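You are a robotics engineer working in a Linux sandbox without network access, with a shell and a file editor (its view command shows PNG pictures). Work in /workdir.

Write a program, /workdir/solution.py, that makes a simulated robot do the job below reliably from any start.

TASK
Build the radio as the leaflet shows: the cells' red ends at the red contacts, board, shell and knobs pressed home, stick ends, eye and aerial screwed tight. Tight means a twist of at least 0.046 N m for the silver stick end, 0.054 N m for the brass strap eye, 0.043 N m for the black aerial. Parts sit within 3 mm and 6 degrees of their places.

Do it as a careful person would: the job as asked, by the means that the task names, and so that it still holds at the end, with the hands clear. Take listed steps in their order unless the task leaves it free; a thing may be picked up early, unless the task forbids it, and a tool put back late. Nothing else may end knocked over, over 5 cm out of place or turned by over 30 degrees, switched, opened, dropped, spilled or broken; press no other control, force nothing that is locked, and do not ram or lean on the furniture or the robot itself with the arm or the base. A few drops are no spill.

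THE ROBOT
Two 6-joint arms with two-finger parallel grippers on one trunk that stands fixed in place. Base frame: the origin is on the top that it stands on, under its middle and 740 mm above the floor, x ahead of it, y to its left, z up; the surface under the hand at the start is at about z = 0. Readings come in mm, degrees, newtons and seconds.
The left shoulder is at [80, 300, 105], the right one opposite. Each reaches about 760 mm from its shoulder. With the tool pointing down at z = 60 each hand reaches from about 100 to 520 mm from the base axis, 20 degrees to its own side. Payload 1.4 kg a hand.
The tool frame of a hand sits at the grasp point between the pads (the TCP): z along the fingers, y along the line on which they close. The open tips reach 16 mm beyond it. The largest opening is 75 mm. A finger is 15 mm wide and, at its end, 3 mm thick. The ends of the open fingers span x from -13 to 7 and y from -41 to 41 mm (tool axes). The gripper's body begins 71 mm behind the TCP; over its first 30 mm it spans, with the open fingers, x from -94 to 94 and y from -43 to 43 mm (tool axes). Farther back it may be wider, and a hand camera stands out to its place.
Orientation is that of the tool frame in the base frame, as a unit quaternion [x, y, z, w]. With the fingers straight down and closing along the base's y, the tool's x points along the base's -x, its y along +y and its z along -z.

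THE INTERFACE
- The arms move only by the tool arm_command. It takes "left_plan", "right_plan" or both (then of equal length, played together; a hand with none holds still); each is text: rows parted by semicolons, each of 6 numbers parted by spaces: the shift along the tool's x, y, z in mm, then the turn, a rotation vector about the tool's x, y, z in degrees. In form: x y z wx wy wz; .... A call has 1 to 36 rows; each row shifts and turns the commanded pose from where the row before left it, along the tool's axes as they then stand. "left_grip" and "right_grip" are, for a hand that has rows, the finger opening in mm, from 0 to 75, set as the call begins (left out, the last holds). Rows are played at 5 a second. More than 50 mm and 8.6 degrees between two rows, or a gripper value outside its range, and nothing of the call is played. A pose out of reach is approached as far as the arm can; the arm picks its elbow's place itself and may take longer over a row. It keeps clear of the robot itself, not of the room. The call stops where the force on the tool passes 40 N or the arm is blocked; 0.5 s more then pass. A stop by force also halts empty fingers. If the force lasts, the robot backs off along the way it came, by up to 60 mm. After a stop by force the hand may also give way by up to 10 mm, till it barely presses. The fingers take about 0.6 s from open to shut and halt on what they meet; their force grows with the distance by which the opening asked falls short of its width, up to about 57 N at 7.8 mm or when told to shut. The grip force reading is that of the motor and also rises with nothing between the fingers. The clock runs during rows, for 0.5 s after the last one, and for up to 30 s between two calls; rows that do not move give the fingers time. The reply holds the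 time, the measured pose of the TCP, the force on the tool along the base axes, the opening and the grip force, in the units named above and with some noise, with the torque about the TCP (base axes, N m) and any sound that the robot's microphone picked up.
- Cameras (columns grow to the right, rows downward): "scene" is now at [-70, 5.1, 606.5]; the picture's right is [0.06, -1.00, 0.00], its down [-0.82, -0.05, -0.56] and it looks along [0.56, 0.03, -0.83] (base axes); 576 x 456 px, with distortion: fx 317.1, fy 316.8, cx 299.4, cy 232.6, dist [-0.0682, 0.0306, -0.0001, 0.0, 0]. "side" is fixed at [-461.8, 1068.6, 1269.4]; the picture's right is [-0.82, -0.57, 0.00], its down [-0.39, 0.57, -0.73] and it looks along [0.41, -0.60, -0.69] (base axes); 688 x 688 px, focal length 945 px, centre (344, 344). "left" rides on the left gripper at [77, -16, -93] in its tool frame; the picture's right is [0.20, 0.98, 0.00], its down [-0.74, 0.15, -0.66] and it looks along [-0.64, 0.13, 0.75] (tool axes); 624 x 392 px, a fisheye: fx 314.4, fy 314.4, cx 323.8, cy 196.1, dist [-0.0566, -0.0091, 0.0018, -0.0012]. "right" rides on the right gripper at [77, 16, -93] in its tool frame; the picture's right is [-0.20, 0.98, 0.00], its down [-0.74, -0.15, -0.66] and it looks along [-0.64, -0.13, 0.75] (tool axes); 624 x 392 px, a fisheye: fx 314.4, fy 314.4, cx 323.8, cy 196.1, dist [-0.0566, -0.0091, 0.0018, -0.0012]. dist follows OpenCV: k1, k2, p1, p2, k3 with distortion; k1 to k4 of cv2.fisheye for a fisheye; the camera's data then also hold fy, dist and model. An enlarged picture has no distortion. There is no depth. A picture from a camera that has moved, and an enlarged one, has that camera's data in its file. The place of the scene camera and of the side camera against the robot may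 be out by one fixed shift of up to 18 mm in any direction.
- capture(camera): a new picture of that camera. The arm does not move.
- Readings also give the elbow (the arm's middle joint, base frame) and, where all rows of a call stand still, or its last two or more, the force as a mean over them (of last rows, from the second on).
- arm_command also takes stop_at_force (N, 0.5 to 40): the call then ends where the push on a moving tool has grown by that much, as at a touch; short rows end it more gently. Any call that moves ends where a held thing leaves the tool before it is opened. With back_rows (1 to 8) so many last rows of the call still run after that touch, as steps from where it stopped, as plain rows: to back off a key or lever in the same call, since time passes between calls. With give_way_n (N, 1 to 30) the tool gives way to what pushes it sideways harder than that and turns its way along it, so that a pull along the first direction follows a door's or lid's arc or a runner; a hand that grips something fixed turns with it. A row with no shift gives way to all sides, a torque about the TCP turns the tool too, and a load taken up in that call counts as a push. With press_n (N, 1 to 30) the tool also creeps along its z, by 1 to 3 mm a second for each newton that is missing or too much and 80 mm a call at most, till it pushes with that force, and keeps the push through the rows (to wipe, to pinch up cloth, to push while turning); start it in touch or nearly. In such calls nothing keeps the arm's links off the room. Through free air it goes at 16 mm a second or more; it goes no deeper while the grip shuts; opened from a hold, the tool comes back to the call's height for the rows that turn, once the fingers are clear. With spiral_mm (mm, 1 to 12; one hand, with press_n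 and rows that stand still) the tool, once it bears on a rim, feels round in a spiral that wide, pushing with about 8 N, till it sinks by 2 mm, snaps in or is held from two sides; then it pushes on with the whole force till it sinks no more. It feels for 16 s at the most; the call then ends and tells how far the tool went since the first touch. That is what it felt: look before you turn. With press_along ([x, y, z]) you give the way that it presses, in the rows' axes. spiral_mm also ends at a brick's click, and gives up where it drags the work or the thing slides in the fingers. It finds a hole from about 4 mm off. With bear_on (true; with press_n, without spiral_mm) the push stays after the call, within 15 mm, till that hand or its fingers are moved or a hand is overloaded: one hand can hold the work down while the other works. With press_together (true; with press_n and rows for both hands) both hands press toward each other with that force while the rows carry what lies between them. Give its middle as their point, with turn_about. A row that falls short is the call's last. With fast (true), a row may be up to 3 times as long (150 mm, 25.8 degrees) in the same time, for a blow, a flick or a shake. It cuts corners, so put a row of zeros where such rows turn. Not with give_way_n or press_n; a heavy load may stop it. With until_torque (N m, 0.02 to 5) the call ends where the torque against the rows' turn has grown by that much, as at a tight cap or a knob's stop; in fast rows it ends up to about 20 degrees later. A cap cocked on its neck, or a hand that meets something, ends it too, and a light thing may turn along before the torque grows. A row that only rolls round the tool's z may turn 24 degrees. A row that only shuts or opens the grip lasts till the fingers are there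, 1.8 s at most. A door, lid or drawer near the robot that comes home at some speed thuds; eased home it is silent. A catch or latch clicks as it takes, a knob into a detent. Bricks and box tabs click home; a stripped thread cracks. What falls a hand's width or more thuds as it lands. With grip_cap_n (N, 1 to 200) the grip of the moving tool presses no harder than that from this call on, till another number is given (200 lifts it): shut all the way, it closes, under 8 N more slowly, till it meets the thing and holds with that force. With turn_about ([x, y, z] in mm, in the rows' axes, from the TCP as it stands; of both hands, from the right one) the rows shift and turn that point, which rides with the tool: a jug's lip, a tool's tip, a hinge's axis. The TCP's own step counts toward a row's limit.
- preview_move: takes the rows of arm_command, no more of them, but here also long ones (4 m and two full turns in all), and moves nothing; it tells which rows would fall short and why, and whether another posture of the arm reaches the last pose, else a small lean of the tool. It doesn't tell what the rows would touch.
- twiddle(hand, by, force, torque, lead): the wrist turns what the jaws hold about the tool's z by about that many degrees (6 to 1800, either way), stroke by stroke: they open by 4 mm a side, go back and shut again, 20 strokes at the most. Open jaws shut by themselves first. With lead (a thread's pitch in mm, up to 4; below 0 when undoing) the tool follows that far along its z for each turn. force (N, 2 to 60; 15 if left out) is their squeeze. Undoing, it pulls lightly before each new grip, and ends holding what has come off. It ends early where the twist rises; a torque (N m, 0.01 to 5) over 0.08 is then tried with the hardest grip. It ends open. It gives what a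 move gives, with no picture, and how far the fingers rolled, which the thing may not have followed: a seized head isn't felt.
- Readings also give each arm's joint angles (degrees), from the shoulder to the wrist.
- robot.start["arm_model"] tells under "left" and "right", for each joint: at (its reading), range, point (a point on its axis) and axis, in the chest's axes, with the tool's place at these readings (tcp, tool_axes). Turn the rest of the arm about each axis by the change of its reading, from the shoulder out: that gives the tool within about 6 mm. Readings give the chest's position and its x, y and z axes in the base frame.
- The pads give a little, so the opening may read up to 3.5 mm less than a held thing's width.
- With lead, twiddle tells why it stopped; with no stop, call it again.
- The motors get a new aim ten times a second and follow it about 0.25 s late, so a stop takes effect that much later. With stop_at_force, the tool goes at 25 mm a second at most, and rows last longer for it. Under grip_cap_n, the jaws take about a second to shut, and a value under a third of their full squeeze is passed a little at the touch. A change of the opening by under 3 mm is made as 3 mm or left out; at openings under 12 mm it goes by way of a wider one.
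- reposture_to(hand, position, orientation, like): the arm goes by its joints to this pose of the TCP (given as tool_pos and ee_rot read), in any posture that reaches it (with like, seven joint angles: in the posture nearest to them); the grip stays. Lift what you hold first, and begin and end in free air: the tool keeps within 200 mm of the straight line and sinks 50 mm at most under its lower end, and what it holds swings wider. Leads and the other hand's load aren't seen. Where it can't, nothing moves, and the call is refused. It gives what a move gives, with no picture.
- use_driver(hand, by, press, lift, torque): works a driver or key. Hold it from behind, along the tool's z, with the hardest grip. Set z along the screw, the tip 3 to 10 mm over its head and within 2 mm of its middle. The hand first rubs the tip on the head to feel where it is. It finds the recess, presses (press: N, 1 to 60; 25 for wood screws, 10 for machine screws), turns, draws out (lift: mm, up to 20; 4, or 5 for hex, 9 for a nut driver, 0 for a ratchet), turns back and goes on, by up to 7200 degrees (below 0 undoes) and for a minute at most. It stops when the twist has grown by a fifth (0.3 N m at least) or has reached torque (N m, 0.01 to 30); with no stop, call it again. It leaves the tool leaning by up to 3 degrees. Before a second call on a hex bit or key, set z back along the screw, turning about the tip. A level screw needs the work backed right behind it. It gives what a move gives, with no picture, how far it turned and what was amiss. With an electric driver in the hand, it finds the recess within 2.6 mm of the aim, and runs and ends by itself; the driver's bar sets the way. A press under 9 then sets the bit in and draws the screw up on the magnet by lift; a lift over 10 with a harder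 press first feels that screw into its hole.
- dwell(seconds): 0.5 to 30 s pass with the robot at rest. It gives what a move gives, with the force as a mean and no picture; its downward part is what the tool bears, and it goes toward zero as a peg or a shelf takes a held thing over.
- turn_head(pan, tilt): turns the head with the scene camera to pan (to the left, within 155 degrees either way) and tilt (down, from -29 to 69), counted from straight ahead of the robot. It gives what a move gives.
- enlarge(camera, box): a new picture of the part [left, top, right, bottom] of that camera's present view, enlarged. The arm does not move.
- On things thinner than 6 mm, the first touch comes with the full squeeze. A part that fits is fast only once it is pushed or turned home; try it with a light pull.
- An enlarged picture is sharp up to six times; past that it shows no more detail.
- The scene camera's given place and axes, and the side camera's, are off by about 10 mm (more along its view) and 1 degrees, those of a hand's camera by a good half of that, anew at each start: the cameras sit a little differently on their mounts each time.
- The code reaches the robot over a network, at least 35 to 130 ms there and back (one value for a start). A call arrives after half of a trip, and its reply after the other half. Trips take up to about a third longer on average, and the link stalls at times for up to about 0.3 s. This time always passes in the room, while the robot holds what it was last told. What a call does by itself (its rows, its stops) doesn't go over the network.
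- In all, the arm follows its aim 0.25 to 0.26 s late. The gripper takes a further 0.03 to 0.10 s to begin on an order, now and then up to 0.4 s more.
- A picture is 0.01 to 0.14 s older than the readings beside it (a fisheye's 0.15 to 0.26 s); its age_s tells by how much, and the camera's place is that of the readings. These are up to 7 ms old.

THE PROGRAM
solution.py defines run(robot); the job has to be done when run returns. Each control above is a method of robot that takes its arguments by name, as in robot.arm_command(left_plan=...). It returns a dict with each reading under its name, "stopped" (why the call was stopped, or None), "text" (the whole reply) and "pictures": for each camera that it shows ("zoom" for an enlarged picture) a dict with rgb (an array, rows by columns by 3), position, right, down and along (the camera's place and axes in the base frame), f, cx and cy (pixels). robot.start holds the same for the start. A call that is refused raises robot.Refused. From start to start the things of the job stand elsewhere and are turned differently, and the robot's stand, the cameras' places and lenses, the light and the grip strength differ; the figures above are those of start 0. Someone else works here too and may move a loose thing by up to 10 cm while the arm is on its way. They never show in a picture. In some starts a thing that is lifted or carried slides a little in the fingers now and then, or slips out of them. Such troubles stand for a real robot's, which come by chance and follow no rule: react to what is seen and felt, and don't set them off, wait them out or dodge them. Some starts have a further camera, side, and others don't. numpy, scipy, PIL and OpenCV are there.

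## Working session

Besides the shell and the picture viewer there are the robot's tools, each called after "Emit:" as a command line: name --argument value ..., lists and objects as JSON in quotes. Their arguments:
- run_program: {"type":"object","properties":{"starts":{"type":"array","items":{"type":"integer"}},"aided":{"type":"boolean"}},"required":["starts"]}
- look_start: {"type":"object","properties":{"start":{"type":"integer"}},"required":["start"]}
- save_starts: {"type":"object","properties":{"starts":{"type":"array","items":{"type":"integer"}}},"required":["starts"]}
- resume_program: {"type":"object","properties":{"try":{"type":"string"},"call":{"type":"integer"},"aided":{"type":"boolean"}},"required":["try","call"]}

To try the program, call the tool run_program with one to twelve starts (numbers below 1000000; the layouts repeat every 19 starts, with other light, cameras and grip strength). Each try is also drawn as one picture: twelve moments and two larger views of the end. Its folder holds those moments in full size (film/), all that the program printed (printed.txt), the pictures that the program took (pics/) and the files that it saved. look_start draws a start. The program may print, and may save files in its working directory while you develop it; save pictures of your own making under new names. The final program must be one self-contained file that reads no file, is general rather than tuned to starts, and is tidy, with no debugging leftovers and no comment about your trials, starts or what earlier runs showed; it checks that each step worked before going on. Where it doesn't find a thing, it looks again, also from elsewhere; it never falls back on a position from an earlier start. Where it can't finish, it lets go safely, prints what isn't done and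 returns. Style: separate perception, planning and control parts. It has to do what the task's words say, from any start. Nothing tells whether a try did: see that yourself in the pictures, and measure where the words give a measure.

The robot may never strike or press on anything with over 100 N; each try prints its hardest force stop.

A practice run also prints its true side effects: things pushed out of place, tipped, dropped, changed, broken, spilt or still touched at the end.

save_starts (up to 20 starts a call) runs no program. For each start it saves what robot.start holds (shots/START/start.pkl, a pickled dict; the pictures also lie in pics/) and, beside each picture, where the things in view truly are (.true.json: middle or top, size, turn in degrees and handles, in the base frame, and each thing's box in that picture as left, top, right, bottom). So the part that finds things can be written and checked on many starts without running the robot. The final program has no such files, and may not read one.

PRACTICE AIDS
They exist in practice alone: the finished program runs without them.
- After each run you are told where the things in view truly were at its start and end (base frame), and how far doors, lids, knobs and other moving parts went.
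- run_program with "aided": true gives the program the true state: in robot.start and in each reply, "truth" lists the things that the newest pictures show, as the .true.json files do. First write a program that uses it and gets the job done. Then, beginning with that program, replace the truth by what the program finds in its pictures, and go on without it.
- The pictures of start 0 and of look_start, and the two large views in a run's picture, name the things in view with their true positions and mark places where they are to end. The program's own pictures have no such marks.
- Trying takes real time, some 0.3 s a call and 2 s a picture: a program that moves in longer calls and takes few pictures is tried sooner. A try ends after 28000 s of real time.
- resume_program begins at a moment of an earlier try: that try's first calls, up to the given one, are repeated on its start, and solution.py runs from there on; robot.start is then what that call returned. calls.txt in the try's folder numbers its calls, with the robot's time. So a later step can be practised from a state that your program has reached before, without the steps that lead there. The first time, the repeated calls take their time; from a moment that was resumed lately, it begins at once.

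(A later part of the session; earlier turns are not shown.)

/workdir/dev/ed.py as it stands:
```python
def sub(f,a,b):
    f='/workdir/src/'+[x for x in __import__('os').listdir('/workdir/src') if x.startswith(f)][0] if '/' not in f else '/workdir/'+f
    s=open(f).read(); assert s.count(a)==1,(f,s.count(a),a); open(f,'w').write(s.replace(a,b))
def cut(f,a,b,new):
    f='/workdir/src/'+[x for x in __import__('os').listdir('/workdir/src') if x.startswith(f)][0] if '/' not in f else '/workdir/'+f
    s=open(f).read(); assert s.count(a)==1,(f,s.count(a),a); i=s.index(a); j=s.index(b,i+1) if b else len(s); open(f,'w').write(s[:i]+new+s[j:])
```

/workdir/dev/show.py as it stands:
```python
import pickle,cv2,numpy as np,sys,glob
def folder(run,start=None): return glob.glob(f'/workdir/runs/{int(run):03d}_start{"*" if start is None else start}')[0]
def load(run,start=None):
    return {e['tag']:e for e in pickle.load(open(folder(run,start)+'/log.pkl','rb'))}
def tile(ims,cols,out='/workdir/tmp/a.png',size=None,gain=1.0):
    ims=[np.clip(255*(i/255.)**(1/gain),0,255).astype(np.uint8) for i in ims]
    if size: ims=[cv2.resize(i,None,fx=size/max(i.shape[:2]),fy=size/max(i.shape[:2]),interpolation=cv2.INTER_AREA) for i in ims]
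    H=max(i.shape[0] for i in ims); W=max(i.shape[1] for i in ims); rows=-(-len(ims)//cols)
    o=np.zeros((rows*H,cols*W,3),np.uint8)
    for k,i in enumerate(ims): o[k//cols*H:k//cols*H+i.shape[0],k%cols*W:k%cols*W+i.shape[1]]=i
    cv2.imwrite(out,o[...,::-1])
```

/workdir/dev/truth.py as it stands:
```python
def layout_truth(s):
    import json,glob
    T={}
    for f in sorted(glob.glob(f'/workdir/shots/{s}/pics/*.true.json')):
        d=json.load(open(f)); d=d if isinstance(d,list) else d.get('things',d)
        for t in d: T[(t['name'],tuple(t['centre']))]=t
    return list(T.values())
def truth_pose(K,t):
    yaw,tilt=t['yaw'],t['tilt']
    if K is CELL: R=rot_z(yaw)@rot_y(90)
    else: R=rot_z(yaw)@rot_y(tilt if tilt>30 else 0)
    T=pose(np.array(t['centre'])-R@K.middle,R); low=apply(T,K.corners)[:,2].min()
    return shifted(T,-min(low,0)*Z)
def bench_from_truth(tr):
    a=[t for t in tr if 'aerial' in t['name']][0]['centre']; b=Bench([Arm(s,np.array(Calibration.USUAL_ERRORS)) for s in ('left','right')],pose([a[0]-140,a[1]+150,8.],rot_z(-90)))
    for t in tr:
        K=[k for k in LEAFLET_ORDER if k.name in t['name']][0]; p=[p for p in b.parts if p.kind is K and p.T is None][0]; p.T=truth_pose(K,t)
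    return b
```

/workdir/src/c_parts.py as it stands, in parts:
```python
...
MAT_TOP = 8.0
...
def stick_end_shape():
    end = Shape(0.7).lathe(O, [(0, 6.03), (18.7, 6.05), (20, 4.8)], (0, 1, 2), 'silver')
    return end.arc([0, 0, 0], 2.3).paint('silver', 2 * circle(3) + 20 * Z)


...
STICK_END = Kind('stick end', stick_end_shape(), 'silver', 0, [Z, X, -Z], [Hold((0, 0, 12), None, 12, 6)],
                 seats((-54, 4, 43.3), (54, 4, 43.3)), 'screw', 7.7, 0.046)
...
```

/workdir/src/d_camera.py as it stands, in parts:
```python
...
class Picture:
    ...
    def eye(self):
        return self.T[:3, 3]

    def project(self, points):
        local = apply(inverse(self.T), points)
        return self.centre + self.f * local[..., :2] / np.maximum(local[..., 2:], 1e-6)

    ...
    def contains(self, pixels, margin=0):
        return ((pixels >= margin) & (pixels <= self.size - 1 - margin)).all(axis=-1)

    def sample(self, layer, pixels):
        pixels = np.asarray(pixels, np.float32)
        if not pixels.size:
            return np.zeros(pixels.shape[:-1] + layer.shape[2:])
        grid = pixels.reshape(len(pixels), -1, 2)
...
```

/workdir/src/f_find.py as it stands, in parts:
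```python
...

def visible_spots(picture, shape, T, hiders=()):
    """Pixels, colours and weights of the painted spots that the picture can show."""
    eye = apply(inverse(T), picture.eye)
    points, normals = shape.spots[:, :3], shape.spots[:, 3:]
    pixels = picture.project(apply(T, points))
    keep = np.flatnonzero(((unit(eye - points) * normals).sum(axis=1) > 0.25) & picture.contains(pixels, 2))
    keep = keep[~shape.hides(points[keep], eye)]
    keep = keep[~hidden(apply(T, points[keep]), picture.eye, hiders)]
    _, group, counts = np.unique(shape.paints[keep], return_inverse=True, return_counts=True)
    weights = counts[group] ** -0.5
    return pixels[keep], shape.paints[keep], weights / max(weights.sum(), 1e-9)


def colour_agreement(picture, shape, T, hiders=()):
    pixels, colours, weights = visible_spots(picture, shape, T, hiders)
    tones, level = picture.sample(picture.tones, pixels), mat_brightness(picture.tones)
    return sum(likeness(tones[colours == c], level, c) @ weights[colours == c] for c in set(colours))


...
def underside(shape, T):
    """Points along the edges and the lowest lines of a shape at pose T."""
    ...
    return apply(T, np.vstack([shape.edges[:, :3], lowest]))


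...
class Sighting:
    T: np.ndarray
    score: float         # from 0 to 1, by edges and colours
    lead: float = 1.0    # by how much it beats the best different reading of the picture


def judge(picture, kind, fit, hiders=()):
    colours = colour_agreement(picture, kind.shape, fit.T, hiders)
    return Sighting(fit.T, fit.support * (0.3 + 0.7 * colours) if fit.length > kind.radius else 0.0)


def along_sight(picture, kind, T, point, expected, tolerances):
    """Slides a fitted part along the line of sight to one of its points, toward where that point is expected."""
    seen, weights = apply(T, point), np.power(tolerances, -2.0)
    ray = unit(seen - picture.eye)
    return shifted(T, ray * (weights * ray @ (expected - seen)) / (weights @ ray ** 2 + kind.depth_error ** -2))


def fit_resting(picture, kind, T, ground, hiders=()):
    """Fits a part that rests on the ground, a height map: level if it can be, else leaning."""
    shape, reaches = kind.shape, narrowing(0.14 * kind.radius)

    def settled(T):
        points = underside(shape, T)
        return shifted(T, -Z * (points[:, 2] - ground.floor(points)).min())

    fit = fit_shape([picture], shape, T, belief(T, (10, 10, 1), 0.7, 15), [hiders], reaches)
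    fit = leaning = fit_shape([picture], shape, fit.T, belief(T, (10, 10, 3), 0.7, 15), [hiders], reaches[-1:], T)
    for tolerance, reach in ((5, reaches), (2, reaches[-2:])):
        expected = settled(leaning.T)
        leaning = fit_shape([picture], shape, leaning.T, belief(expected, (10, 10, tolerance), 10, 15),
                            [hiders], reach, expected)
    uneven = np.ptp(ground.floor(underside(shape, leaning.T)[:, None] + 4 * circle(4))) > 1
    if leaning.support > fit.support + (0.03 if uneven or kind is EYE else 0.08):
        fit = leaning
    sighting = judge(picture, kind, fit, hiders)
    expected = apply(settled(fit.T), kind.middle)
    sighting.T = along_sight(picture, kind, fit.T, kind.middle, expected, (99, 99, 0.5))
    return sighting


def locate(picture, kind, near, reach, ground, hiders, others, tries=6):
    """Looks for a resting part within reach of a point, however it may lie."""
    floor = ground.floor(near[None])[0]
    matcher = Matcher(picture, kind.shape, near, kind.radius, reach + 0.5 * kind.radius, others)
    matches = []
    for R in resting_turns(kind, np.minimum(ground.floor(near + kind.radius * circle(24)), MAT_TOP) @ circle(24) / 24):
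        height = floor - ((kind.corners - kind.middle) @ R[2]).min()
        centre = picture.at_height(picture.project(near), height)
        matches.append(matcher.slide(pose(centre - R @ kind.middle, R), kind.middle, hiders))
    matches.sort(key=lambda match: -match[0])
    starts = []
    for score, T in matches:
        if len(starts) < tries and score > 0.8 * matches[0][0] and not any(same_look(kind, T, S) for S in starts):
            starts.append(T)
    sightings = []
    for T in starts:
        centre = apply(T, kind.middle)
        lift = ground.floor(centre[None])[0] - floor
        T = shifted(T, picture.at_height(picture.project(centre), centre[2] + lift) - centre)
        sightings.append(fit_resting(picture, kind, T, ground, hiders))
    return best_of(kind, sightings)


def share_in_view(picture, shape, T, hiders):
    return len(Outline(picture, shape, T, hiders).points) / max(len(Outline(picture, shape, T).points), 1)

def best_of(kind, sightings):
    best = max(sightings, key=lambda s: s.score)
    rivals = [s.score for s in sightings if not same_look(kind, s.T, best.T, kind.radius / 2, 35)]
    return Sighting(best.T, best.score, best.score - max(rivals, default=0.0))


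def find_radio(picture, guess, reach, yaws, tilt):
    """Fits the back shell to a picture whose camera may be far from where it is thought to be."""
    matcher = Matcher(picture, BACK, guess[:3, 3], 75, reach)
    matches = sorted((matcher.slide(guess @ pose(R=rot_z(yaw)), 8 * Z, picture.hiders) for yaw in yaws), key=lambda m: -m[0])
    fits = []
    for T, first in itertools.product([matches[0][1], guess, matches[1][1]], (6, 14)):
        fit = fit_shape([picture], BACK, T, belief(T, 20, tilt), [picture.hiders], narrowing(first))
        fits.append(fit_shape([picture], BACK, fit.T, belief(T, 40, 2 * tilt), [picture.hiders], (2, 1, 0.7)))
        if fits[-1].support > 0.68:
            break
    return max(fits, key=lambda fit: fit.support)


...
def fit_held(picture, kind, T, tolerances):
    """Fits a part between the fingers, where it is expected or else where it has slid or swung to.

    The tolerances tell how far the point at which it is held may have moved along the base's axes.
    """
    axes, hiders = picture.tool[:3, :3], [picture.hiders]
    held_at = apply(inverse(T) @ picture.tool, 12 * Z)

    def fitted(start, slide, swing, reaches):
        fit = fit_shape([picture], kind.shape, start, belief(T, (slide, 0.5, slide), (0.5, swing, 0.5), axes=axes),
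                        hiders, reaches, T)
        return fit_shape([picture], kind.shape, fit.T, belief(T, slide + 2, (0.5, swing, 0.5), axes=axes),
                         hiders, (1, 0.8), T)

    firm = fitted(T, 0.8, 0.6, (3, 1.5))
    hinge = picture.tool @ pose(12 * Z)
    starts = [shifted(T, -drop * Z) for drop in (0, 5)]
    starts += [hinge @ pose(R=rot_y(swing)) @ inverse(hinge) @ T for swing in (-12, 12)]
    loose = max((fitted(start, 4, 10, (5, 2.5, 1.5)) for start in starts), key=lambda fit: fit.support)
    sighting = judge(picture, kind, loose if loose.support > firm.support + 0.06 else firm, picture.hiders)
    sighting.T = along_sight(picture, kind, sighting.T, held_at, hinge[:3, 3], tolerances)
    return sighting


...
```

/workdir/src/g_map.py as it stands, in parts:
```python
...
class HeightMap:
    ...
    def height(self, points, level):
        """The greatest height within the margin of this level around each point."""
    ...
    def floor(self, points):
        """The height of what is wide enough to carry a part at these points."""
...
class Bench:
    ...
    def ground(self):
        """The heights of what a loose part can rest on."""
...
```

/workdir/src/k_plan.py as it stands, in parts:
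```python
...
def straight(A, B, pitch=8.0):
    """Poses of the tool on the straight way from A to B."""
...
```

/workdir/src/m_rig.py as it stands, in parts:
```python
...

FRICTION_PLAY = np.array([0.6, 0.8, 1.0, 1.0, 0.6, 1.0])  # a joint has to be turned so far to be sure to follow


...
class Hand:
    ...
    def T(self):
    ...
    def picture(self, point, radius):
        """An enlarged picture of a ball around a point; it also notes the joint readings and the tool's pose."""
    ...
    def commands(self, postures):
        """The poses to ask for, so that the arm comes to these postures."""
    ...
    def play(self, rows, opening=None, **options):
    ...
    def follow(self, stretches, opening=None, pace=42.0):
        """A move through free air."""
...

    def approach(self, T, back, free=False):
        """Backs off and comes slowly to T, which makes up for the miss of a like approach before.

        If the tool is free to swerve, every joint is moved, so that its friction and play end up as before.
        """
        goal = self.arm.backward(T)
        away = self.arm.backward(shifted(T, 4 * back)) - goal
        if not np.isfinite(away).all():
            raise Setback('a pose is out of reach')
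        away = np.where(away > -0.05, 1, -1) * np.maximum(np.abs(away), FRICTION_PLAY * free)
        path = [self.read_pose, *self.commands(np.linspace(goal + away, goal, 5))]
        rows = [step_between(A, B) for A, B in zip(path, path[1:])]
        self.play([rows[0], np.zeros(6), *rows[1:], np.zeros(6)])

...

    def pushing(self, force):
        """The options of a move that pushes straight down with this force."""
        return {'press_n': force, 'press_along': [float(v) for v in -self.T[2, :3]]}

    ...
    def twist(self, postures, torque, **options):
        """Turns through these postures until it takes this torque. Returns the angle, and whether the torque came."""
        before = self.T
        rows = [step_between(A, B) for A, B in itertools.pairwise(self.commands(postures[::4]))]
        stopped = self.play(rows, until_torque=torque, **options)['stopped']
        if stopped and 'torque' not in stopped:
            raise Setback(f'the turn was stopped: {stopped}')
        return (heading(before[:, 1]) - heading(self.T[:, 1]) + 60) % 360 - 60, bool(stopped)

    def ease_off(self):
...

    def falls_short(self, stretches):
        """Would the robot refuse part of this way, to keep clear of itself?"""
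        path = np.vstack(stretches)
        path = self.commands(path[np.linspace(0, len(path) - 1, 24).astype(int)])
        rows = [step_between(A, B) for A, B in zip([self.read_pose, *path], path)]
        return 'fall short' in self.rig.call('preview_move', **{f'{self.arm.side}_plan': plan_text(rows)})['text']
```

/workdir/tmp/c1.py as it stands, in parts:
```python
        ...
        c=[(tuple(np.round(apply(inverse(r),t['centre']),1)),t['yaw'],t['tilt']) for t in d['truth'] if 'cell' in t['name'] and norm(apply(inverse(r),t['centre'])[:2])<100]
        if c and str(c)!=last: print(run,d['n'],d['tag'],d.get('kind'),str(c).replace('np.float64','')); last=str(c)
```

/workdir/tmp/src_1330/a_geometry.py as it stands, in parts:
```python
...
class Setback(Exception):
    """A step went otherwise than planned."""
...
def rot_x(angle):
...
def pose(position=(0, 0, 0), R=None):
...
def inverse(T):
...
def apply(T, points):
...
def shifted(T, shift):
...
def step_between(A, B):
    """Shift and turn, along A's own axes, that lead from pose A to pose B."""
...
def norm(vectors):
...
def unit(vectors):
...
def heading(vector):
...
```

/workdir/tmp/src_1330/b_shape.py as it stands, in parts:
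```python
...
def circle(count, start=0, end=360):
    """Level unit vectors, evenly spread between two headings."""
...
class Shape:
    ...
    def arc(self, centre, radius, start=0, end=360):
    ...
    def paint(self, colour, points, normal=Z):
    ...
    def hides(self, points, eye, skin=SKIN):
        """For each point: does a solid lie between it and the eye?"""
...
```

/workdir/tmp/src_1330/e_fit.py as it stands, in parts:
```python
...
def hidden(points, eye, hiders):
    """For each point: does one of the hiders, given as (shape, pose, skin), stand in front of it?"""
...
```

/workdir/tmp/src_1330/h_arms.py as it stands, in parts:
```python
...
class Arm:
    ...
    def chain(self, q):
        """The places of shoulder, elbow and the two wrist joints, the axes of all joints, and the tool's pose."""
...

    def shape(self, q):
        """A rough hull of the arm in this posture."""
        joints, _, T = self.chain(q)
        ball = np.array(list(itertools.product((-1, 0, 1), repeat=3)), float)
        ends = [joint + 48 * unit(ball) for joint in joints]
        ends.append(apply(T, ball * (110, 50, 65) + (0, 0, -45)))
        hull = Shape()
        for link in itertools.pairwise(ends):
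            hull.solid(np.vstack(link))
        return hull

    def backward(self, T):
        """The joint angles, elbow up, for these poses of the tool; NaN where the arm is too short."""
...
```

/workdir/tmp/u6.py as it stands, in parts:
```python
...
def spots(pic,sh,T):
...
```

```bash
cd /workdir && export PYTHONPATH=$PYTHONPATH:/workdir/dev OMP_NUM_THREADS=1 OPENBLAS_NUM_THREADS=1 && ls runs/020_start21 && cat > tmp/j1.py <<'E'
import pickle,numpy as np,cv2
import matplotlib
E
python -c "import matplotlib" ; cat > tmp/j1.py <<'E'
import pickle,numpy as np
np.set_printoptions(precision=2,suppress=True,linewidth=250)
for s in (21,39):
    L=pickle.load(open(f'runs/020_start{s}/log.pkl','rb'))
    for j in (0,1,3):
        e=[l for l in L if l[0]==f'step{j}']; q0=e[0][2][j]
        print(s,j,'meas',' '.join(f'{100*(l[2][j]-q0):.0f}' for l in e))
        print(s,j,'cmd ',' '.join(f'{100*(l[1][j]-q0):.0f}' for l in e))
    for j in (1,3,0):
        e=[l for l in L if l[0] in(f'jump{j}',f'wait{j}')]; q0=e[0][2][j]
        print(s,'jump',j,' '.join(f'{100*(l[1][j]-q0):.0f}/{100*(l[2][j]-q0):.0f}' for l in e))
E
python tmp/j1.py
```

```text
calls.txt
film
film.png
pics
printed.txt
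solution.py
start.pkl
trace.txtTraceback (most recent call last):
  File "<string>", line 1, in <module>
    import matplotlib
ModuleNotFoundError: No module named 'matplotlib'
Traceback (most recent call last):
  File "/workdir/tmp/j1.py", line 4, in <module>
    L=pickle.load(open(f'runs/020_start{s}/log.pkl','rb'))
                  ~~~~^^^^^^^^^^^^^^^^^^^^^^^^^^^^^^^^^^^
FileNotFoundError: [Errno 2] No such file or directory: 'runs/020_start21/log.pkl'
```

```bash
cd /workdir && find runs/020* -name "*.pkl" | head; ls runs/020_start23 runs/020_start39; cat runs/020_start21/printed.txt | head; sed -n 3,60p runs/020_start21/trace.txt | cut -c1-110
```

```text
runs/020_start21/start.pkl
runs/020_start23/start.pkl
runs/020_start39/start.pkl
runs/020_start23:
calls.txt
film
film.png
pics
printed.txt
solution.py
start.pkl
trace.txt

runs/020_start39:
calls.txt
film
film.png
pics
printed.txt
solution.py
start.pkl
trace.txt
row can; nothing moved

The above exception was the direct cause of the following exception:

Traceback (most recent call last):
  File "solution.py", line 2317, in run
    try: (G.get('dev_run') or _run)(Spy(robot))
         ~~~~~~~~~~~~~~~~~~~~~~~~~~^^^^^^^^^^^^
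  File "<string>", line 42, in dev_run
  File "<string>", line 27, in jog
[   3    4.8]  . l arm_com 1  [332.3 199.6 110.1] F [0.8, -0.6, 0.7] w 75.0 0.1  
[   4    5.5]  . l arm_com 1  [332.3 199.6 110. ] F [0.7, 0.2, 1.0] w 75.0 0.1  
[   5    6.3]  . l arm_com 1  [331.5 199.  109.6] F [-0.1, 0.4, -0.1] w 75.0 0.1  
[   6    7.0]  . l arm_com 1  [331.7 198.9 109.8] F [0.4, -0.4, -0.8] w 75.0 0.1  
[   7    7.8]  . l arm_com 1  [331.4 198.  109.8] F [-0.5, 0.2, -0.6] w 75.0 0.1  
[   8    8.6]  . l arm_com 1  [331.5 197.9 109.9] F [-0.6, -0.2, -0.6] w 75.0 0.1  
[   9    9.3]  . l arm_com 1  [331.5 197.9 109.9] F [-0.9, 1.3, -0.3] w 75.0 0.0  
[  10   10.1]  . l arm_com 1  [331.5 197.9 110.2] F [-0.9, 0.3, -1.2] w 75.0 0.0  
[  11   10.8]  . l arm_com 1  [331.6 197.9 110.2] F [-0.5, 0.5, -0.6] w 75.0 0.1  
[  12   11.6]  . l arm_com 1  [331.6 197.9 110.2] F [-0.2, -0.2, -0.9] w 75.0 0.0  
[  13   12.4]  . l arm_com 1  [331.6 197.9 110.3] F [-0.8, 0.3, -0.7] w 75.0 0.0  
[  14   13.1]  . l arm_com 1  [331.6 197.8 110.3] F [-0.1, 0.8, -1.1] w 75.0 0.1  
[  15   13.9]  . l arm_com 1  [331.8 196.9 110.6] F [-1.4, 2.0, -1.0] w 75.0 0.0  
[  16   14.7]  . l arm_com 1  [331.3 196.5 110.5] F [1.8, 0.0, 0.2] w 75.0 0.2  
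[  17   15.4]  . l arm_com 1  [331.3 196.5 110.5] F [1.3, -0.8, 0.2] w 75.0 0.0  
[  18   16.2]  . l arm_com 1  [331.3 196.5 110.5] F [1.8, 0.1, 0.8] w 75.0 0.0  
[  19   16.9]  . l arm_com 1  [331.3 196.5 110.5] F [0.2, -0.2, 0.6] w 75.0 0.1  
[  20   17.7]  . l arm_com 1  [331.3 196.5 110.4] F [1.1, 0.5, -0.4] w 75.0 0.1  
[  21   18.4]  . l arm_com 1  [331.3 196.5 110.4] F [0.3, 0.0, -0.7] w 75.0 0.1  
[  22   19.2]  . l arm_com 1  [331.3 196.5 110.4] F [0.1, 0.2, 0.8] w 75.0 0.1  
[  23   20.0]  . l arm_com 1  [331.8 196.8 110.5] F [-1.8, 1.1, -1.1] w 75.0 0.0  
[  24   20.7]  . l arm_com 1  [331.8 196.8 110.5] F [-2.0, 0.9, -1.0] w 75.0 0.0  
[  25   21.5]  . l arm_com 1  [332.1 197.8 110.2] F [-1.0, -0.5, 0.2] w 75.0 0.0  
[  26   22.2]  . l arm_com 1  [331.9 197.3 110.2] F [-0.3, 0.2, 0.7] w 75.0 0.1  
[  27   23.0]  . l arm_com 1  [331.8 197.7 110. ] F [0.7, -0.3, 0.0] w 75.0 0.1  
[  28   23.8]  . l arm_com 1  [331.7 197.7 110. ] F [1.2, 0.0, 0.9] w 75.0 0.1  
[  29   24.5]  . l arm_com 1  [331.7 197.7 110. ] F [1.0, 0.2, 1.4] w 75.0 0.1  
[  30   25.3]  . l arm_com 1  [332.  198.7 110.2] F [0.1, -0.4, 0.6] w 75.0 0.2  
[  31   26.0]  . l arm_com 1  [331.8 198.5 110.7] F [-1.9, 0.9, -0.9] w 75.0 0.1  
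[  32   26.8]  . l arm_com 1  [331.8 199.  110.4] F [1.9, -1.4, 0.8] w 75.0 0.1  
[  33   27.6]  . l arm_com 1  [332.1 199.2 110.4] F [-1.3, 0.0, -2.0] w 75.0 0.1  
[  34   28.3]  . l arm_com 1  [332.1 199.2 110.4] F [-1.3, 0.8, -0.2] w 75.0 0.1  
[  35   29.1]  . l arm_com 1  [332.2 199.8 110.2] F [0.6, -0.2, -0.5] w 75.0 0.0  
[  36   29.8]  . l arm_com 1  [332.3 199.9 110.2] F [-0.9, -0.5, -0.4] w 75.0 0.1  
[  37   30.6]  . l arm_com 1  [332.3 199.9 110.2] F [-0.6, 0.0, 0.3] w 75.0 0.1  
[  38   31.4]  . l arm_com 1  [332.3 199.9 110.2] F [-0.9, -0.1, -0.5] w 75.0 0.0  
[  39   32.1]  . l arm_com 1  [332.4 200.4 110.1] F [-1.2, 0.1, 0.0] w 75.0 0.0  
[  40   32.9]  . l arm_com 1  [332.4 200.4 110.1] F [-0.8, -0.1, 0.0] w 75.0 0.1  
[  41   33.6]  . l arm_com 1  [332.8 201.4 110.2] F [0.6, -0.4, 0.9] w 75.0 0.1  
[  42   34.4]  . l arm_com 1  [332.8 201.4 110.2] F [-0.6, -0.7, -0.8] w 75.0 0.0  
[  43   35.1]  . l arm_com 1  [332.8 201.4 110.2] F [0.1, -1.1, -0.3] w 75.0 0.2  
[  44   35.9]  . l arm_com 1  [332.8 201.5 110.2] F [-0.1, -1.0, 0.3] w 75.0 0.1  
[  45   36.7]  . l arm_com 1  [332.8 201.5 110.2] F [-0.6, 0.6, -0.2] w 75.0 0.1  
[  46   37.4]  . l arm_com 1  [332.8 201.5 110.2] F [0.0, 0.4, -1.2] w 75.0 0.0  
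[  47   38.2]  . l arm_com 1  [332.8 201.5 110.2] F [0.5, 0.0, 0.2] w 75.0 0.0  
[  48   38.9]  . l arm_com 1  [332.8 201.5 110.2] F [0.2, -1.0, 1.1] w 75.0 0.1  
[  49   39.7]  . l arm_com 1  [332.6 201.  110.1] F [-1.8, 0.1, -0.6] w 75.0 0.1  
[  50   40.5]  . l arm_com 1  [332.7 201.  110.1] F [-1.2, 0.2, -0.1] w 75.0 0.1  
[  51   41.2]  . l arm_com 1  [332.7 201.  110.1] F [-1.8, 0.2, -0.2] w 75.0 0.0  
[  52   42.0]  . l arm_com 1  [332.7 200.5 110.2] F [-2.6, 0.6, -1.5] w 75.0 0.1  
[  53   42.7]  . l arm_com 1  [332.7 200.5 110.2] F [-2.7, 1.1, -0.4] w 75.0 0.0  
[  54   43.5]  . l arm_com 1  [332.4 200.3 110.2] F [2.6, -1.1, 1.0] w 75.0 0.2  
[  55   44.2]  . l arm_com 1  [332.5 200.  110.1] F [-1.1, 1.7, -0.3] w 75.0 0.1  
[  56   45.0]  . l arm_com 1  [332.5 200.  110.2] F [-1.3, 1.2, -0.7] w 75.0 0.0  
[  57   45.8]  . l arm_com 1  [332.3 200.  109.6] F [0.4, -0.1, 0.3] w 75.0 0.0  
[  58   46.5]  . l arm_com 1  [332.4 200.1 108.8] F [0.1, -0.3, -1.0] w 75.0 0.1  
[  59   47.3]  . l arm_com 1  [332.4 200.1 108.8] F [-0.5, -0.1, 0.7] w 75.0 0.1  
[  60   48.0]  . l arm_com 1  [332.4 200.1 108.8] F [-0.6, 0.0, -0.9] w 75.0 0.0  
```

```bash
cd /workdir && grep -h -E "twist \(|TEST|tighten|start_thread" runs/019_start21/trace.txt runs/019_start27/trace.txt | sed -E 's/np.float64//; s/^\[ *([0-9]+) +[0-9.]+\] */\1 /; s/([0-9]\.[0-9])[0-9]+,/\1,/' | tr '\n' ';' | cut -c1-5000; echo; grep -h -i "heard" runs/019_start*/trace.txt | sed -E 's/.*(heard.*)/\1/' | cut -c1-100 | sort | uniq -c; grep -h -o -E "(the held|held thing|left the)[^|]*" runs/01[89]_start*/trace.txt | sort | uniq -c
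```

```text
89 start_thread;90 twist ((95.97608590819857), False);92 tighten strap eye;95 twist ((239.5046204105725), False);99 twist ((239.3692924648331), False);103 twist ((239.61469909814423), False);107 twist ((239.50426070788933), False);111 twist ((51.249127677652865), True);115 twist ((7.239371182280252), True);119 twist ((9.220576365796347), True);119 TEST strap eye 8 0.05 9.2 True ;120 twist ((38.936956707468184), False);120 TEST strap eye 8 0.08 38.9 False ;124 twist ((4.221643993988238), True);124 TEST strap eye 14 0.05 4.2 True ;125 twist ((7.456253295261547), True);125 TEST strap eye 14 0.08 7.5 True ;126 twist ((38.59373002176319), False);126 TEST strap eye 14 0.12 38.6 False ;130 twist ((4.387872283186738), True);130 TEST strap eye 20 0.05 4.4 True ;131 twist ((5.156737926828413), True);131 TEST strap eye 20 0.08 5.2 True ;132 twist ((38.78572544477126), False);132 TEST strap eye 20 0.12 38.8 False ;136 twist ((1.705051278132288), True);136 TEST strap eye 30 0.05 1.7 True ;137 twist ((6.114031557068699), True);137 TEST strap eye 30 0.08 6.1 True ;138 twist ((3.785034735592461), True);138 TEST strap eye 30 0.12 3.8 True ;139 twist ((38.37291773533448), False);139 TEST strap eye 30 0.18 38.4 False ;143 twist ((1.468457021915242), True);143 TEST strap eye 45 0.05 1.5 True ;144 twist ((4.639477408160758), True);144 TEST strap eye 45 0.08 4.6 True ;145 twist ((6.077409410991407), True);145 TEST strap eye 45 0.12 6.1 True ;146 twist ((34.06321807039879), True);146 TEST strap eye 45 0.18 34.1 True ;147 twist ((38.41397150953598), False);147 TEST strap eye 45 0.27 38.4 False ;151 twist ((0.896481415341583), True);151 TEST strap eye 200 0.05 0.9 True ;152 twist ((4.636901385607473), True);152 TEST strap eye 200 0.08 4.6 True ;153 twist ((5.730843277247203), True);153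 TEST strap eye 200 0.12 5.7 True ;154 twist ((8.45565000616682), True);154 TEST strap eye 200 0.18 8.5 True ;155 twist ((27.14139826122397), True);155 TEST strap eye 200 0.27 27.1 True ;156 twist ((38.02620317258253), False);156 TEST strap eye 200 0.4 38.0 False ;391 start_thread;392 twist ((119.79501361667423), False);394 tighten aerial;397 twist ((239.71907513065622), False);401 twist ((239.4405706109875), False);405 twist ((239.6763588697096), False);409 twist ((239.58251769057415), False);413 twist ((37.300711695356824), True);417 twist ((3.0000296546418213), True);421 twist ((4.709789492638265), True);421 TEST aerial 8 0.05 4.7 True ;422 twist ((39.07339607584993), False);422 TEST aerial 8 0.08 39.1 False ;426 twist ((2.9970990813252456), True);426 TEST aerial 14 0.05 3.0 True ;427 twist ((38.188273467158325), True);427 TEST aerial 14 0.08 38.2 True ;428 twist ((39.58212160248631), False);428 TEST aerial 14 0.12 39.6 False ;432 twist ((3.0803755627603664), True);432 TEST aerial 20 0.05 3.1 True ;433 twist ((6.740555634322959), True);433 TEST aerial 20 0.08 6.7 True ;434 twist ((31.527862610210775), True);434 TEST aerial 20 0.12 31.5 True ;435 twist ((39.1220670507454), False);435 TEST aerial 20 0.18 39.1 False ;439 twist ((2.5111593645406174), True);439 TEST aerial 30 0.05 2.5 True ;440 twist ((4.94675981608998), True);440 TEST aerial 30 0.08 4.9 True ;441 twist ((9.149340774332586), True);441 TEST aerial 30 0.12 9.1 True ;442 twist ((25.72088334130791), True);442 TEST aerial 30 0.18 25.7 True ;443 twist ((39.17459098300472), False);443 TEST aerial 30 0.27 39.2 False ;447 twist ((0.7296856206024245), True);447 TEST aerial 45 0.05 0.7 True ;448 twist ((4.702403808805684), True);448 TEST aerial 45 0.08 4.7 True ;449 twist ((5.527632622360358), True);449 TEST aerial 45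 0.12 5.5 True ;450 SETBACK tighten the turn was stopped: stopped in row 4 (left hand): the held thing left the tool; the commanded pose is now the measured one;107 start_thread;108 twist ((143.8460652861141), False);110 tighten strap eye;113 twist ((239.3743288292577), False);117 twist ((239.11412248227458), False);121 twist ((239.54184674473083), False);125 twist ((218.39856834129625), True);129 twist ((28.534307858816817), True);133 twist ((32.89029792017118), True);137 twist ((27.86995141765584), True);141 twist ((29.60569138855317), True);145 twist ((4.704305435244805), True);149 twist ((11.85201016709101), True);149 TEST strap eye 8 0.05 11.9 True ;150 twist ((38.86752901287784), False);150 TEST strap eye 8 0.08 38.9 False ;154 twist ((24.029843693334527), True);154 TEST strap eye 14 0.05 24.0 True ;155 twist ((6.271640197505775), True);155 TEST strap eye 14 0.08 6.3 True ;156 twist ((9.689329752073007), True);156 TEST strap eye 14 0.12 9.7 True ;157 twist ((38.81642691821557), False);157 TEST strap eye 14 0.18 38.8 False ;161 twist ((2.2642981729697453), True);161 TEST strap eye 20 0.05 2.3 True ;162 twist ((23.77565584346678), True);162 TEST strap eye 20 0.08 23.8 True ;163 twist ((13.70944335408035), True);163 TEST strap eye 20 0.12 13.7 True ;164 twist ((38.49761081142417), False);164 TEST strap eye 20 0.18 38.5 False ;168 twist ((1.385356541209319), True);168 TEST strap eye

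      7 heard: snap
      6 the held thing left the tool; the commanded pose is now the measured one
      2 the held thing left the tool; the commanded pose is now the measured one 
      1 the held thing left the tool; the commanded pose is now the measured one stopped in row 4 (left hand): the held thing left the tool; the commanded pose is now the measured one
```

```bash
cd /workdir && export PYTHONPATH=$PYTHONPATH:/workdir/dev && cat dev/ed.py && cp -r src tmp/src_1420 && cat > tmp/e1.py <<'E'
from ed import *
# ---- arms
sub('h_','''    def shape(self, q):
''','''    def levers(self, q, point):
        """For each joint, the shift of a point of the tool and the tool's turn that a degree of it makes."""
        joints, axes, _ = self.chain(q)
        return np.c_[np.radians(np.cross(axes, point - np.array([self.base, *joints, joints[-1]]))), axes]

    def shape(self, q):
''')
# ---- rig
sub('m_','''FRICTION_PLAY = np.array([0.6, 0.8, 1.0, 1.0, 0.6, 1.0])  # a joint has to be turned so far to be sure to follow
''','''FINE_JOINTS = [0, 1, 3, 5]  # turn, shoulder, wrist pitch and roll move the tool across, down, outward and round
STICTION = 0.35             # a joint cannot be made to move the tool by less than this
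''')
cut('m_','    def approach(self, T, back, free=False):','    def pushing(self, force):','''    def fine_moves(self, point, shift, spin=0.0):
        """Splits a small shift of a point of the tool, and a spin about the upright, among the fine joints.

        Returns each joint's share in mm, or in degrees for the roll, and the posture's change for a unit of each.
        """
        levers = self.arm.levers(self.joints, point)[FINE_JOINTS][:, [0, 1, 2, 5]]
        sizes = np.r_[norm(levers[:3, :3]), 1]
        shares = np.linalg.lstsq((levers / sizes[:, None]).T, np.r_[shift, spin], rcond=0.1)[0]
        return shares, np.eye(6)[FINE_JOINTS] / sizes[:, None]

    def creep(self, point, shares):
        """Makes these fine moves, urging each joint on until its friction has let it follow."""
        start, way = self.T, np.sign(shares) * (np.abs(shares) > STICTION)
        for _ in range(12):
            moved = self.T @ inverse(start)
            done, units = self.fine_moves(point, apply(moved, point) - point, heading(moved[:, 0]))
            left = (shares - done) * way
            way *= left > STICTION
            if not way.any():
                return
            q = self.joints
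            row = step_between(*self.commands(np.array([q, q + (way * np.clip(left, 0.5, 3)) @ units])))
            if self.play([row, np.zeros(6)])['stopped']:
                return

    def creep_to(self, T):
        point = self.T[:3, 3]
        self.creep(point, self.fine_moves(point, T[:3, 3] - point)[0] * (1, 1, 1, 0))

    def feel_along(self, postures, force):
        """Goes slowly through these postures until the tool is pushed back with this force. True if it met something."""
        path = [self.read_pose, *self.commands(postures)]
        if not np.isfinite(path).all():
            raise Setback('a pose is out of reach')
        rows = [step_between(A, B) for A, B in itertools.pairwise(path)]
        return bool(self.play(rows + [np.zeros(6)], stop_at_force=force)['stopped'])

    def feel_to(self, T, force):
        return self.feel_along(self.arm.backward(straight(self.T, T, 2.0)[1:]), force)

''')
sub('m_','''        stopped = self.play(rows, until_torque=torque, **options)['stopped']
        if stopped and 'torque' not in stopped:
            raise Setback(f'the turn was stopped: {stopped}')
        return (heading(before[:, 1]) - heading(self.T[:, 1]) + 60) % 360 - 60, bool(stopped)
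''','''        stopped = self.play(rows, until_torque=torque, **options)['stopped']
        return (heading(before[:, 1]) - heading(self.T[:, 1]) + 60) % 360 - 60, 'torque' in (stopped or '')
''')
cut('m_','''
    def falls_short(self, stretches):''',None,'') if False else None
s=open('/workdir/src/m_rig.py').read(); s=s[:s.index('\n    def falls_short')]; open('/workdir/src/m_rig.py','w').write(s)
# ---- perception
cut('f_','def along_sight(picture, kind, T, point, expected, tolerances):','def fit_resting(','''def along_sight(picture, T, point, expected, tolerances, depth_error=np.inf):
    """Slides a fitted part along the line of sight to one of its points, toward where that point is expected."""
    seen, weights = apply(T, point), np.power(tolerances, -2.0)
    ray = unit(seen - picture.eye)
    return shifted(T, ray * (weights * ray @ (expected - seen)) / (weights @ ray ** 2 + depth_error ** -2))


''')
sub('f_','along_sight(picture, kind, fit.T, kind.middle, expected, (99, 99, 0.5))','along_sight(picture, fit.T, kind.middle, expected, (99, 99, 0.5), kind.depth_error)')
sub('f_','along_sight(picture, kind, sighting.T, held_at,','along_sight(picture, sighting.T, held_at,')
E
python tmp/e1.py; cat src/b_shape.py
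```

```text
def sub(f,a,b):
    f='/workdir/src/'+[x for x in __import__('os').listdir('/workdir/src') if x.startswith(f)][0] if '/' not in f else '/workdir/'+f
    s=open(f).read(); assert s.count(a)==1,(f,s.count(a),a); open(f,'w').write(s.replace(a,b))
def cut(f,a,b,new):
    f='/workdir/src/'+[x for x in __import__('os').listdir('/workdir/src') if x.startswith(f)][0] if '/' not in f else '/workdir/'+f
    s=open(f).read(); assert s.count(a)==1,(f,s.count(a),a); i=s.index(a); j=s.index(b,i+1) if b else len(s); open(f,'w').write(s[:i]+new+s[j:])


# ======================================================================
# Shapes
# ======================================================================

def circle(count, start=0, end=360):
    """Level unit vectors, evenly spread between two headings."""
    a = np.radians(start + (end - start) * (np.arange(count) + 0.5) / count)
    return np.c_[np.cos(a), np.sin(a), 0 * a]


class Shape:
    """A rigid thing as a camera sees it: edges, painted spots, and convex solids that hide them."""

    SKIN = 0.25  # solids hide only what lies deeper than this behind their surface

    def __init__(self, spacing=1.0):
        self.spacing = spacing
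        self.edges = np.zeros((0, 6))    # point, tangent
        self.rounds = np.zeros((0, 8))   # slices of round bodies: centre, axis, radius, taper
        self.spots = np.zeros((0, 6))    # point, normal
        self.paints = np.zeros(0, str)   # the colour of each spot
        self.solids = []                 # corner points of each convex solid
        self._planes = None

    def _fractions(self, length):
        count = max(1, round(length / self.spacing))
        return (np.arange(count)[:, None] + 0.5) / count

    def line(self, a, b):
        a, b = np.array(a, float), np.array(b, float)
        points = a + self._fractions(norm(b - a)) * (b - a)
        self.edges = np.vstack([self.edges, np.c_[points, 0 * points + unit(b - a)]])
        return self

    def arc(self, centre, radius, start=0, end=360):
        radial = circle(max(round((end - start) / 36), round(np.radians(end - start) * radius / self.spacing)), start, end)
        self.edges = np.vstack([self.edges, np.c_[centre + radius * radial, np.cross(Z, radial)]])
        return self

    def rectangle(self, centre, size, radius=0):
        """A level outline, with round corners if a radius is given."""
        half = np.r_[size, 0] / 2
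        for k, signs in enumerate([(1, 1, 0), (-1, 1, 0), (-1, -1, 0), (1, -1, 0)]):
            inner = centre + (half - radius) * signs
            following = centre + (half - radius) * [-signs[1], signs[0], 0]
            out = rot_z(90 * k) @ Y * radius
            self.line(inner + out, following + out)
            if radius:
                self.arc(inner, radius, 90 * k, 90 * k + 90)
        return self

    def paint(self, colour, points, normal=Z):
        if colour:
            points = np.atleast_2d(points).astype(float)
            self.spots = np.vstack([self.spots, np.c_[points, 0 * points + normal]])
            self.paints = np.r_[self.paints, [colour] * len(points)]
        return self

    def solid(self, corners):
        self.solids.append(np.array(corners, float))
        self._planes = None
        return self

    def block(self, xy, size, low, high):
        """An upright box that hides what lies behind it, without edges of its own."""
        return self.solid([(xy[0] + i * size[0] / 2, xy[1] + j * size[1] / 2, z)
                           for i in (-1, 1) for j in (-1, 1) for z in (low, high)])

    def box(self, xy, size, low, high, colour=None, top=True):
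        """An upright box; its top stays unpainted if top is false."""
        self.rectangle(np.r_[xy, low], size).rectangle(np.r_[xy, high], size)
        for signs in itertools.product((-0.5, 0.5), repeat=2):
            self.line(np.r_[xy + np.multiply(size, signs), low], np.r_[xy + np.multiply(size, signs), high])
        centre, half = np.r_[xy, (low + high) / 2], np.r_[size, high - low] / 2
        for k, side in itertools.product(range(3), (-1, 1)):
            if top or (k, side) != (2, 1):
                face = np.roll([(side, u, v) for u in (-0.75, 0, 0.75) for v in (-0.75, 0, 0.75)], k, axis=1)
                self.paint(colour, centre + half * face, side * np.eye(3)[k])
        return self.block(xy, size, low, high)

    def lathe(self, xy, profile, rims=(), colour=None):
        """An upright round body from (height, radius) pairs; rims lists the pairs that show as edges."""
        for (z0, r0), (z1, r1) in zip(profile, profile[1:]):
            if z1 <= z0:
                continue
            taper = (r1 - r0) / (z1 - z0)
            for along in self._fractions(np.hypot(z1 - z0, r1 - r0))[:, 0]:
                self.rounds = np.vstack([self.rounds, np.r_[xy, z0 + along * (z1 - z0), Z, r0 + along * (r1 - r0), taper]])
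            self.solid(np.vstack([np.r_[xy, z] + r * circle(16) for z, r in ((z0, r0), (z1, r1))]))
            rings = min(6, round((z1 - z0) / 6)) if min(r0, r1) > 3 else 0
            for along in (np.arange(rings) + 0.5) / max(rings, 1):
                ring = np.r_[xy, z0 + along * (z1 - z0)] + (r0 + along * (r1 - r0)) * circle(10)
                self.paint(colour, ring, unit(circle(10) - taper * Z))
        for k in rims:
            self.arc(np.r_[xy, profile[k][0]], profile[k][1])
        return self

    def hoop(self, centre, radius, wire, colour):
        """A level ring of round wire."""
        radial = circle(round(2 * np.pi * radius / self.spacing))
        slices = np.c_[centre + radius * radial, np.cross(Z, radial), np.tile((wire, 0), (len(radial), 1))]
        self.rounds = np.vstack([self.rounds, slices])
        for a, b in zip(circle(12), np.roll(circle(12), 1, axis=0)):
            self.solid([centre + (radius + u) * d + v * Z for d in (a, b) for u, v, _ in wire * circle(6)])
        for side in (-1, 1):
            self.paint(colour, centre + radius * circle(8) + side * wire * Z, side * Z)
        return self

    def add(self, other, T=np.eye(4)):
        def moved(rows):
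            return np.c_[apply(T, rows[:, :3]), rows[:, 3:6] @ T[:3, :3].T, rows[:, 6:]]
        self.edges = np.vstack([self.edges, moved(other.edges)])
        self.rounds = np.vstack([self.rounds, moved(other.rounds)])
        self.spots = np.vstack([self.spots, moved(other.spots)])
        self.paints = np.r_[self.paints, other.paints]
        for corners in other.solids:
            self.solid(apply(T, corners))
        return self

    def corners(self):
        return np.vstack(self.solids)

    def planes(self):
        """The faces of all solids as rows (normal, offset), and the row at which each solid begins."""
        if self._planes is None:
            faces = [hull_faces(corners.round(4).tobytes()) for corners in self.solids]
            self._planes = np.vstack(faces).astype(np.float32), np.cumsum([0] + [len(f) for f in faces[:-1]])
        return self._planes

    def edges_from(self, eye):
        """Edge points and tangents, with the outlines that the round bodies have from this eye."""
        centres, axes, radii, tapers = np.split(self.rounds, [3, 6, 7], axis=1)
        height = ((eye - centres) * axes).sum(axis=1, keepdims=True)
        across = eye - centres - height * axes
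        cosine = (radii + tapers * height) / (norm(across)[:, None] + 1e-9)
        sideways = np.sqrt(np.clip(1 - cosine ** 2, 0, 1)) * np.cross(axes, unit(across))
        rows = [self.edges]
        for out in (cosine * unit(across) + sideways, cosine * unit(across) - sideways):
            rows.append(np.c_[centres + radii * out, unit(axes + tapers * out)][np.abs(cosine[:, 0]) < 1])
        return np.split(np.vstack(rows), 2, axis=1)

    def hides(self, points, eye, skin=SKIN):
        """For each point: does a solid lie between it and the eye?"""
        if not self.solids or not len(points):
            return np.zeros(len(points), bool)
        planes, starts = self.planes()
        at_point = planes[:, :3] @ points.T.astype(np.float32) + planes[:, 3:] + np.float32(skin)
        at_eye = planes[:, :3] @ eye[:, None].astype(np.float32) + planes[:, 3:] + np.float32(skin)
        change = at_point - at_eye
        crossing = at_point / np.where(np.abs(change) < 1e-6, np.float32(1e-6), change)
        enters = change > -1e-6
        first = np.maximum.reduceat(np.where(enters, crossing, 0), starts)
        last = np.minimum.reduceat(np.where(enters, 1, crossing), starts)
        return (np.maximum(first, 0) < np.minimum(last, 1)).any(axis=0)

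    def distance(self, points):
        """A lower bound of each point's distance from the solids, below zero inside them."""
        planes, starts = self.planes()
        return np.maximum.reduceat(planes[:, :3] @ points.T.astype(np.float32) + planes[:, 3:], starts).min(axis=0)


@functools.lru_cache(maxsize=4096)
def hull_faces(corner_bytes):
    return np.unique(ConvexHull(np.frombuffer(corner_bytes).reshape(-1, 3)).equations.round(4), axis=0)
```

```bash
cd /workdir && export PYTHONPATH=$PYTHONPATH:/workdir/dev OMP_NUM_THREADS=1 OPENBLAS_NUM_THREADS=1 && cat > tmp/e2.py <<'E'
from ed import *
sub('c_',"return end.arc([0, 0, 0], 2.3).paint('silver', 2 * circle(3) + 20 * Z)",
 "return end.arc([0, 0, 0], 2.3).paint('silver', 2.5 * circle(6) + 20 * Z).paint('silver', 4.2 * circle(6), -Z)")
cut('f_','def visible_spots(','def colour_agreement(','''def visible_spots(picture, shape, T, hiders=()):
    """Pixels, colours and weights of the painted spots that the picture can show; silver may mirror the ground."""
    eye = apply(inverse(T), picture.eye)
    points, normals = shape.spots[:, :3], shape.spots[:, 3:]
    pixels, sight = picture.project(apply(T, points)), unit(eye - points)
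    facing = (sight * normals).sum(axis=1)
    mirrored = (shape.paints == 'silver') & ((2 * facing[:, None] * normals - sight) @ T[2, :3] < -0.3)
    keep = np.flatnonzero((facing > 0.25) & ~mirrored & picture.contains(pixels, 2))
    keep = keep[~shape.hides(points[keep], eye)]
    keep = keep[~hidden(apply(T, points[keep]), picture.eye, hiders)]
    _, group, counts = np.unique(shape.paints[keep], return_inverse=True, return_counts=True)
    weights = counts[group] ** -0.5
    return pixels[keep], shape.paints[keep], weights / max(weights.sum(), 1e-9)


''')
cut('f_','def judge(','def along_sight(','''def end_for_end(kind, T):
    return T @ pose(2 * kind.middle, rot_x(180))


def shows_other_end(picture, kind, T, hiders):
    """Has the end of a part that faces the camera a dark hole where it should be closed, or the other way round?"""
    facing = unit(apply(inverse(T), picture.eye) - kind.middle)[2]
    disc = kind.holds[0].width / 2 * np.vstack([share * circle(12) for share in np.linspace(0.1, 0.65, 6)])
    points = apply(T, disc + 2 * kind.middle * (facing > 0))
    if abs(facing) < 0.3 or hidden(points, picture.eye, hiders).mean() > 0.2:
        return False
    dark, bright = np.percentile(picture.sample(picture.tones, picture.project(points))[:, 1], (15, 85))
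    return (bright - dark > 0.45) == (facing > 0)


def judge(picture, kind, fit, hiders=()):
    score = fit.support * (0.3 + 0.7 * colour_agreement(picture, kind.shape, fit.T, hiders))
    if kind is STICK_END and shows_other_end(picture, kind, fit.T, hiders):
        score *= 0.7
    return Sighting(fit.T, score if fit.length > kind.radius else 0.0)


''')
sub('f_','''    expected = apply(settled(fit.T), kind.middle)
    sighting.T = along_sight(picture, fit.T, kind.middle, expected, (99, 99, 0.5), kind.depth_error)
''','''    expected, points = apply(settled(fit.T), kind.middle), underside(shape, settled(fit.T))
    perch = (ground.height(points, 0) - points[:, 2]).max() if ground.floor(expected) > MAT_TOP + 2 else 0
    sighting.T = along_sight(picture, fit.T, kind.middle, expected + perch / 2 * Z, (99, 99, 0.5 + perch / 2), kind.depth_error)
''')
sub('f_','''        sightings.append(fit_resting(picture, kind, T, ground, hiders))
    return best_of(kind, sightings)
''','''        sightings.append(fit_resting(picture, kind, T, ground, hiders))
    if not kind.symmetry:
        sightings.append(fit_resting(picture, kind, end_for_end(kind, best_of(kind, sightings).T), ground, hiders))
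    return best_of(kind, sightings)
''')
cut('f_','''def best_of(kind, sightings):''','def find_radio(','''def best_of(sightings):
    return max(sightings, key=lambda sighting: sighting.score)


''')
s=open('/workdir/src/f_find.py').read().replace('best_of(kind, ','best_of(').replace("    lead: float = 1.0    # by how much it beats the best different reading of the picture\n","").replace("score: float         # from","score: float  # from"); open('/workdir/src/f_find.py','w').write(s)
E
python tmp/e2.py; grep -n "lead" src/*.py | head; cat tmp/s6.py; cat tmp/s5.py
```

```text
src/a_geometry.py:82:    """Shift and turn, along A's own axes, that lead from pose A to pose B."""
exec(open('/workdir/dev/lib.py').read())
exec(open('/workdir/dev/truth.py').read())
import time
from multiprocessing import Pool
from show import folder
def job(a):
    run,s=a; t0=time.time(); old,pics=scene_log(run,s); tr=layout_truth(s%19); true=bench_from_truth(tr); M=true.radio@inverse(old.radio); out=[]; ims=[]
    L=pickle.load(open(folder(run,s)+'/log.pkl','rb')); e=L['pics'][L['n']-1]; d=pickle.load(open(glob.glob(folder(run,s)+'/state/*')[0],'rb'))
    p=Picture(dict(rgb=cv2.imdecode(e['jpg'],1),f=e['f'],cx=e['centre'][0],cy=e['centre'][1]),d['cam']); guess=old.radio@LEAFLET_PLACE@pose(20*Y); f=find_leaflet(p,guess)
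    out.append(f'leaf {f.support:.2f} {step_between(guess,f.T).round()}')
    b=Bench(old.arms,old.radio); b.leaflet=(LEAFLET_STAND,f.T); n=[0]
    def view(p,r): n[0]+=1; return max(pics,key=lambda q:(min(np.r_[q.project(p),q.size-q.project(p)].min()/q.scale(p),.75*r),q.scale(p)))
    b.search(view,pics[:10 if run==21 else 15])
    for part in b.parts:
        k=part.kind
        if part.T is None: out.append(k.name+' MISSING'); continue
        c=apply(part.T,k.middle); t=min([t for t in tr if k.name in t['name']],key=lambda t:norm(apply(M,c)-t['centre'])); d=apply(M,c)-t['centre']
        tilt=angle_between(part.T[:3,2],Z); bad=norm(d)>3.5 or (k is not CELL and abs(tilt-t['tilt'])>12)
        if bad: out.append(f'{k.name} {d.round()} {tilt:.0f}/{t["tilt"]}'); ims.append(label(crop(view(c,30),[(k.shape,part.T)],200,centre=c,r=k.radius*1.5+5),f'{s} {k.name}\n{norm(d):.0f} {tilt:.0f}/{t["tilt"]}'))
    pickle.dump(dict(M=M,leaflet=M@f.T,parts=[None if p.T is None else M@p.T for p in b.parts]),open(f'tmp/lay{s%19}.pkl','wb'))
    return f'{s} '+' | '.join(out)+f' {n} {time.time()-t0:.0f}s',ims
if __name__=='__main__':
    I=[]
    for r,ims in Pool(2).imap(job,[(21 if int(a)<67 else 22,int(a)) for a in sys.argv[1:]]): print(r,flush=True); I+=ims
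    if I: tile(I,8)
exec(open('/workdir/dev/lib.py').read())
exec(open('/workdir/dev/truth.py').read())
run=int(sys.argv[1]); ims=[]
for s in map(int,sys.argv[2:]):
    b,pics=scene_log(run,s); tr=layout_truth(s%19); true=bench_from_truth(tr); M=true.radio@inverse(b.radio); out=[]; E=[]
    for part,pic in zip(b.placed(),pics[-len(b.placed()):]):
        k=part.kind; c=apply(part.T,k.middle); t=min([t for t in tr if k.name in t['name']],key=lambda t:norm(apply(M,c)-t['centre'])); d=apply(M,c)-t['centre']; E.append(d)
        tilt=angle_between(part.T[:3,2],Z); bad=norm(d)>3.5 or (k is not CELL and abs(tilt-t['tilt'])>12)
        sc=judge(pic,k,fit_shape([pic],k.shape,part.T,belief(part.T,.5,.5),[b.hiders(pic,c,k.radius,part)],(1,)),b.hiders(pic,c,k.radius,part)).score
        if bad: out.append(f'{k.name} {d.round()} {tilt:.0f}/{t["tilt"]} s{sc:.2f}')
        if bad or sc<.5: ims.append(label(crop(pic,[(k.shape,part.T)],200,centre=c,r=k.radius*1.5+5),f'{s} {k.name} {sc:.2f}\n{norm(d):.0f} {tilt:.0f}/{t["tilt"]}'))
    print(s,'radio',(b.radio-true.radio)[:2,3],'med',np.median(E,0),' | '.join(out))
tile(ims,8)
```

```bash
cd /workdir && export PYTHONPATH=$PYTHONPATH:/workdir/dev OMP_NUM_THREADS=1 OPENBLAS_NUM_THREADS=1 && python - <<'E'
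from ed import *
sub('f_',"    if not kind.symmetry:\n","    if kind is STICK_END:\n")
E
(nohup python tmp/s6.py $(seq 57 75) > tmp/s6.out 2>&1 &) ; sleep 5; cat tmp/s6.out
```

```text
(no output)
```

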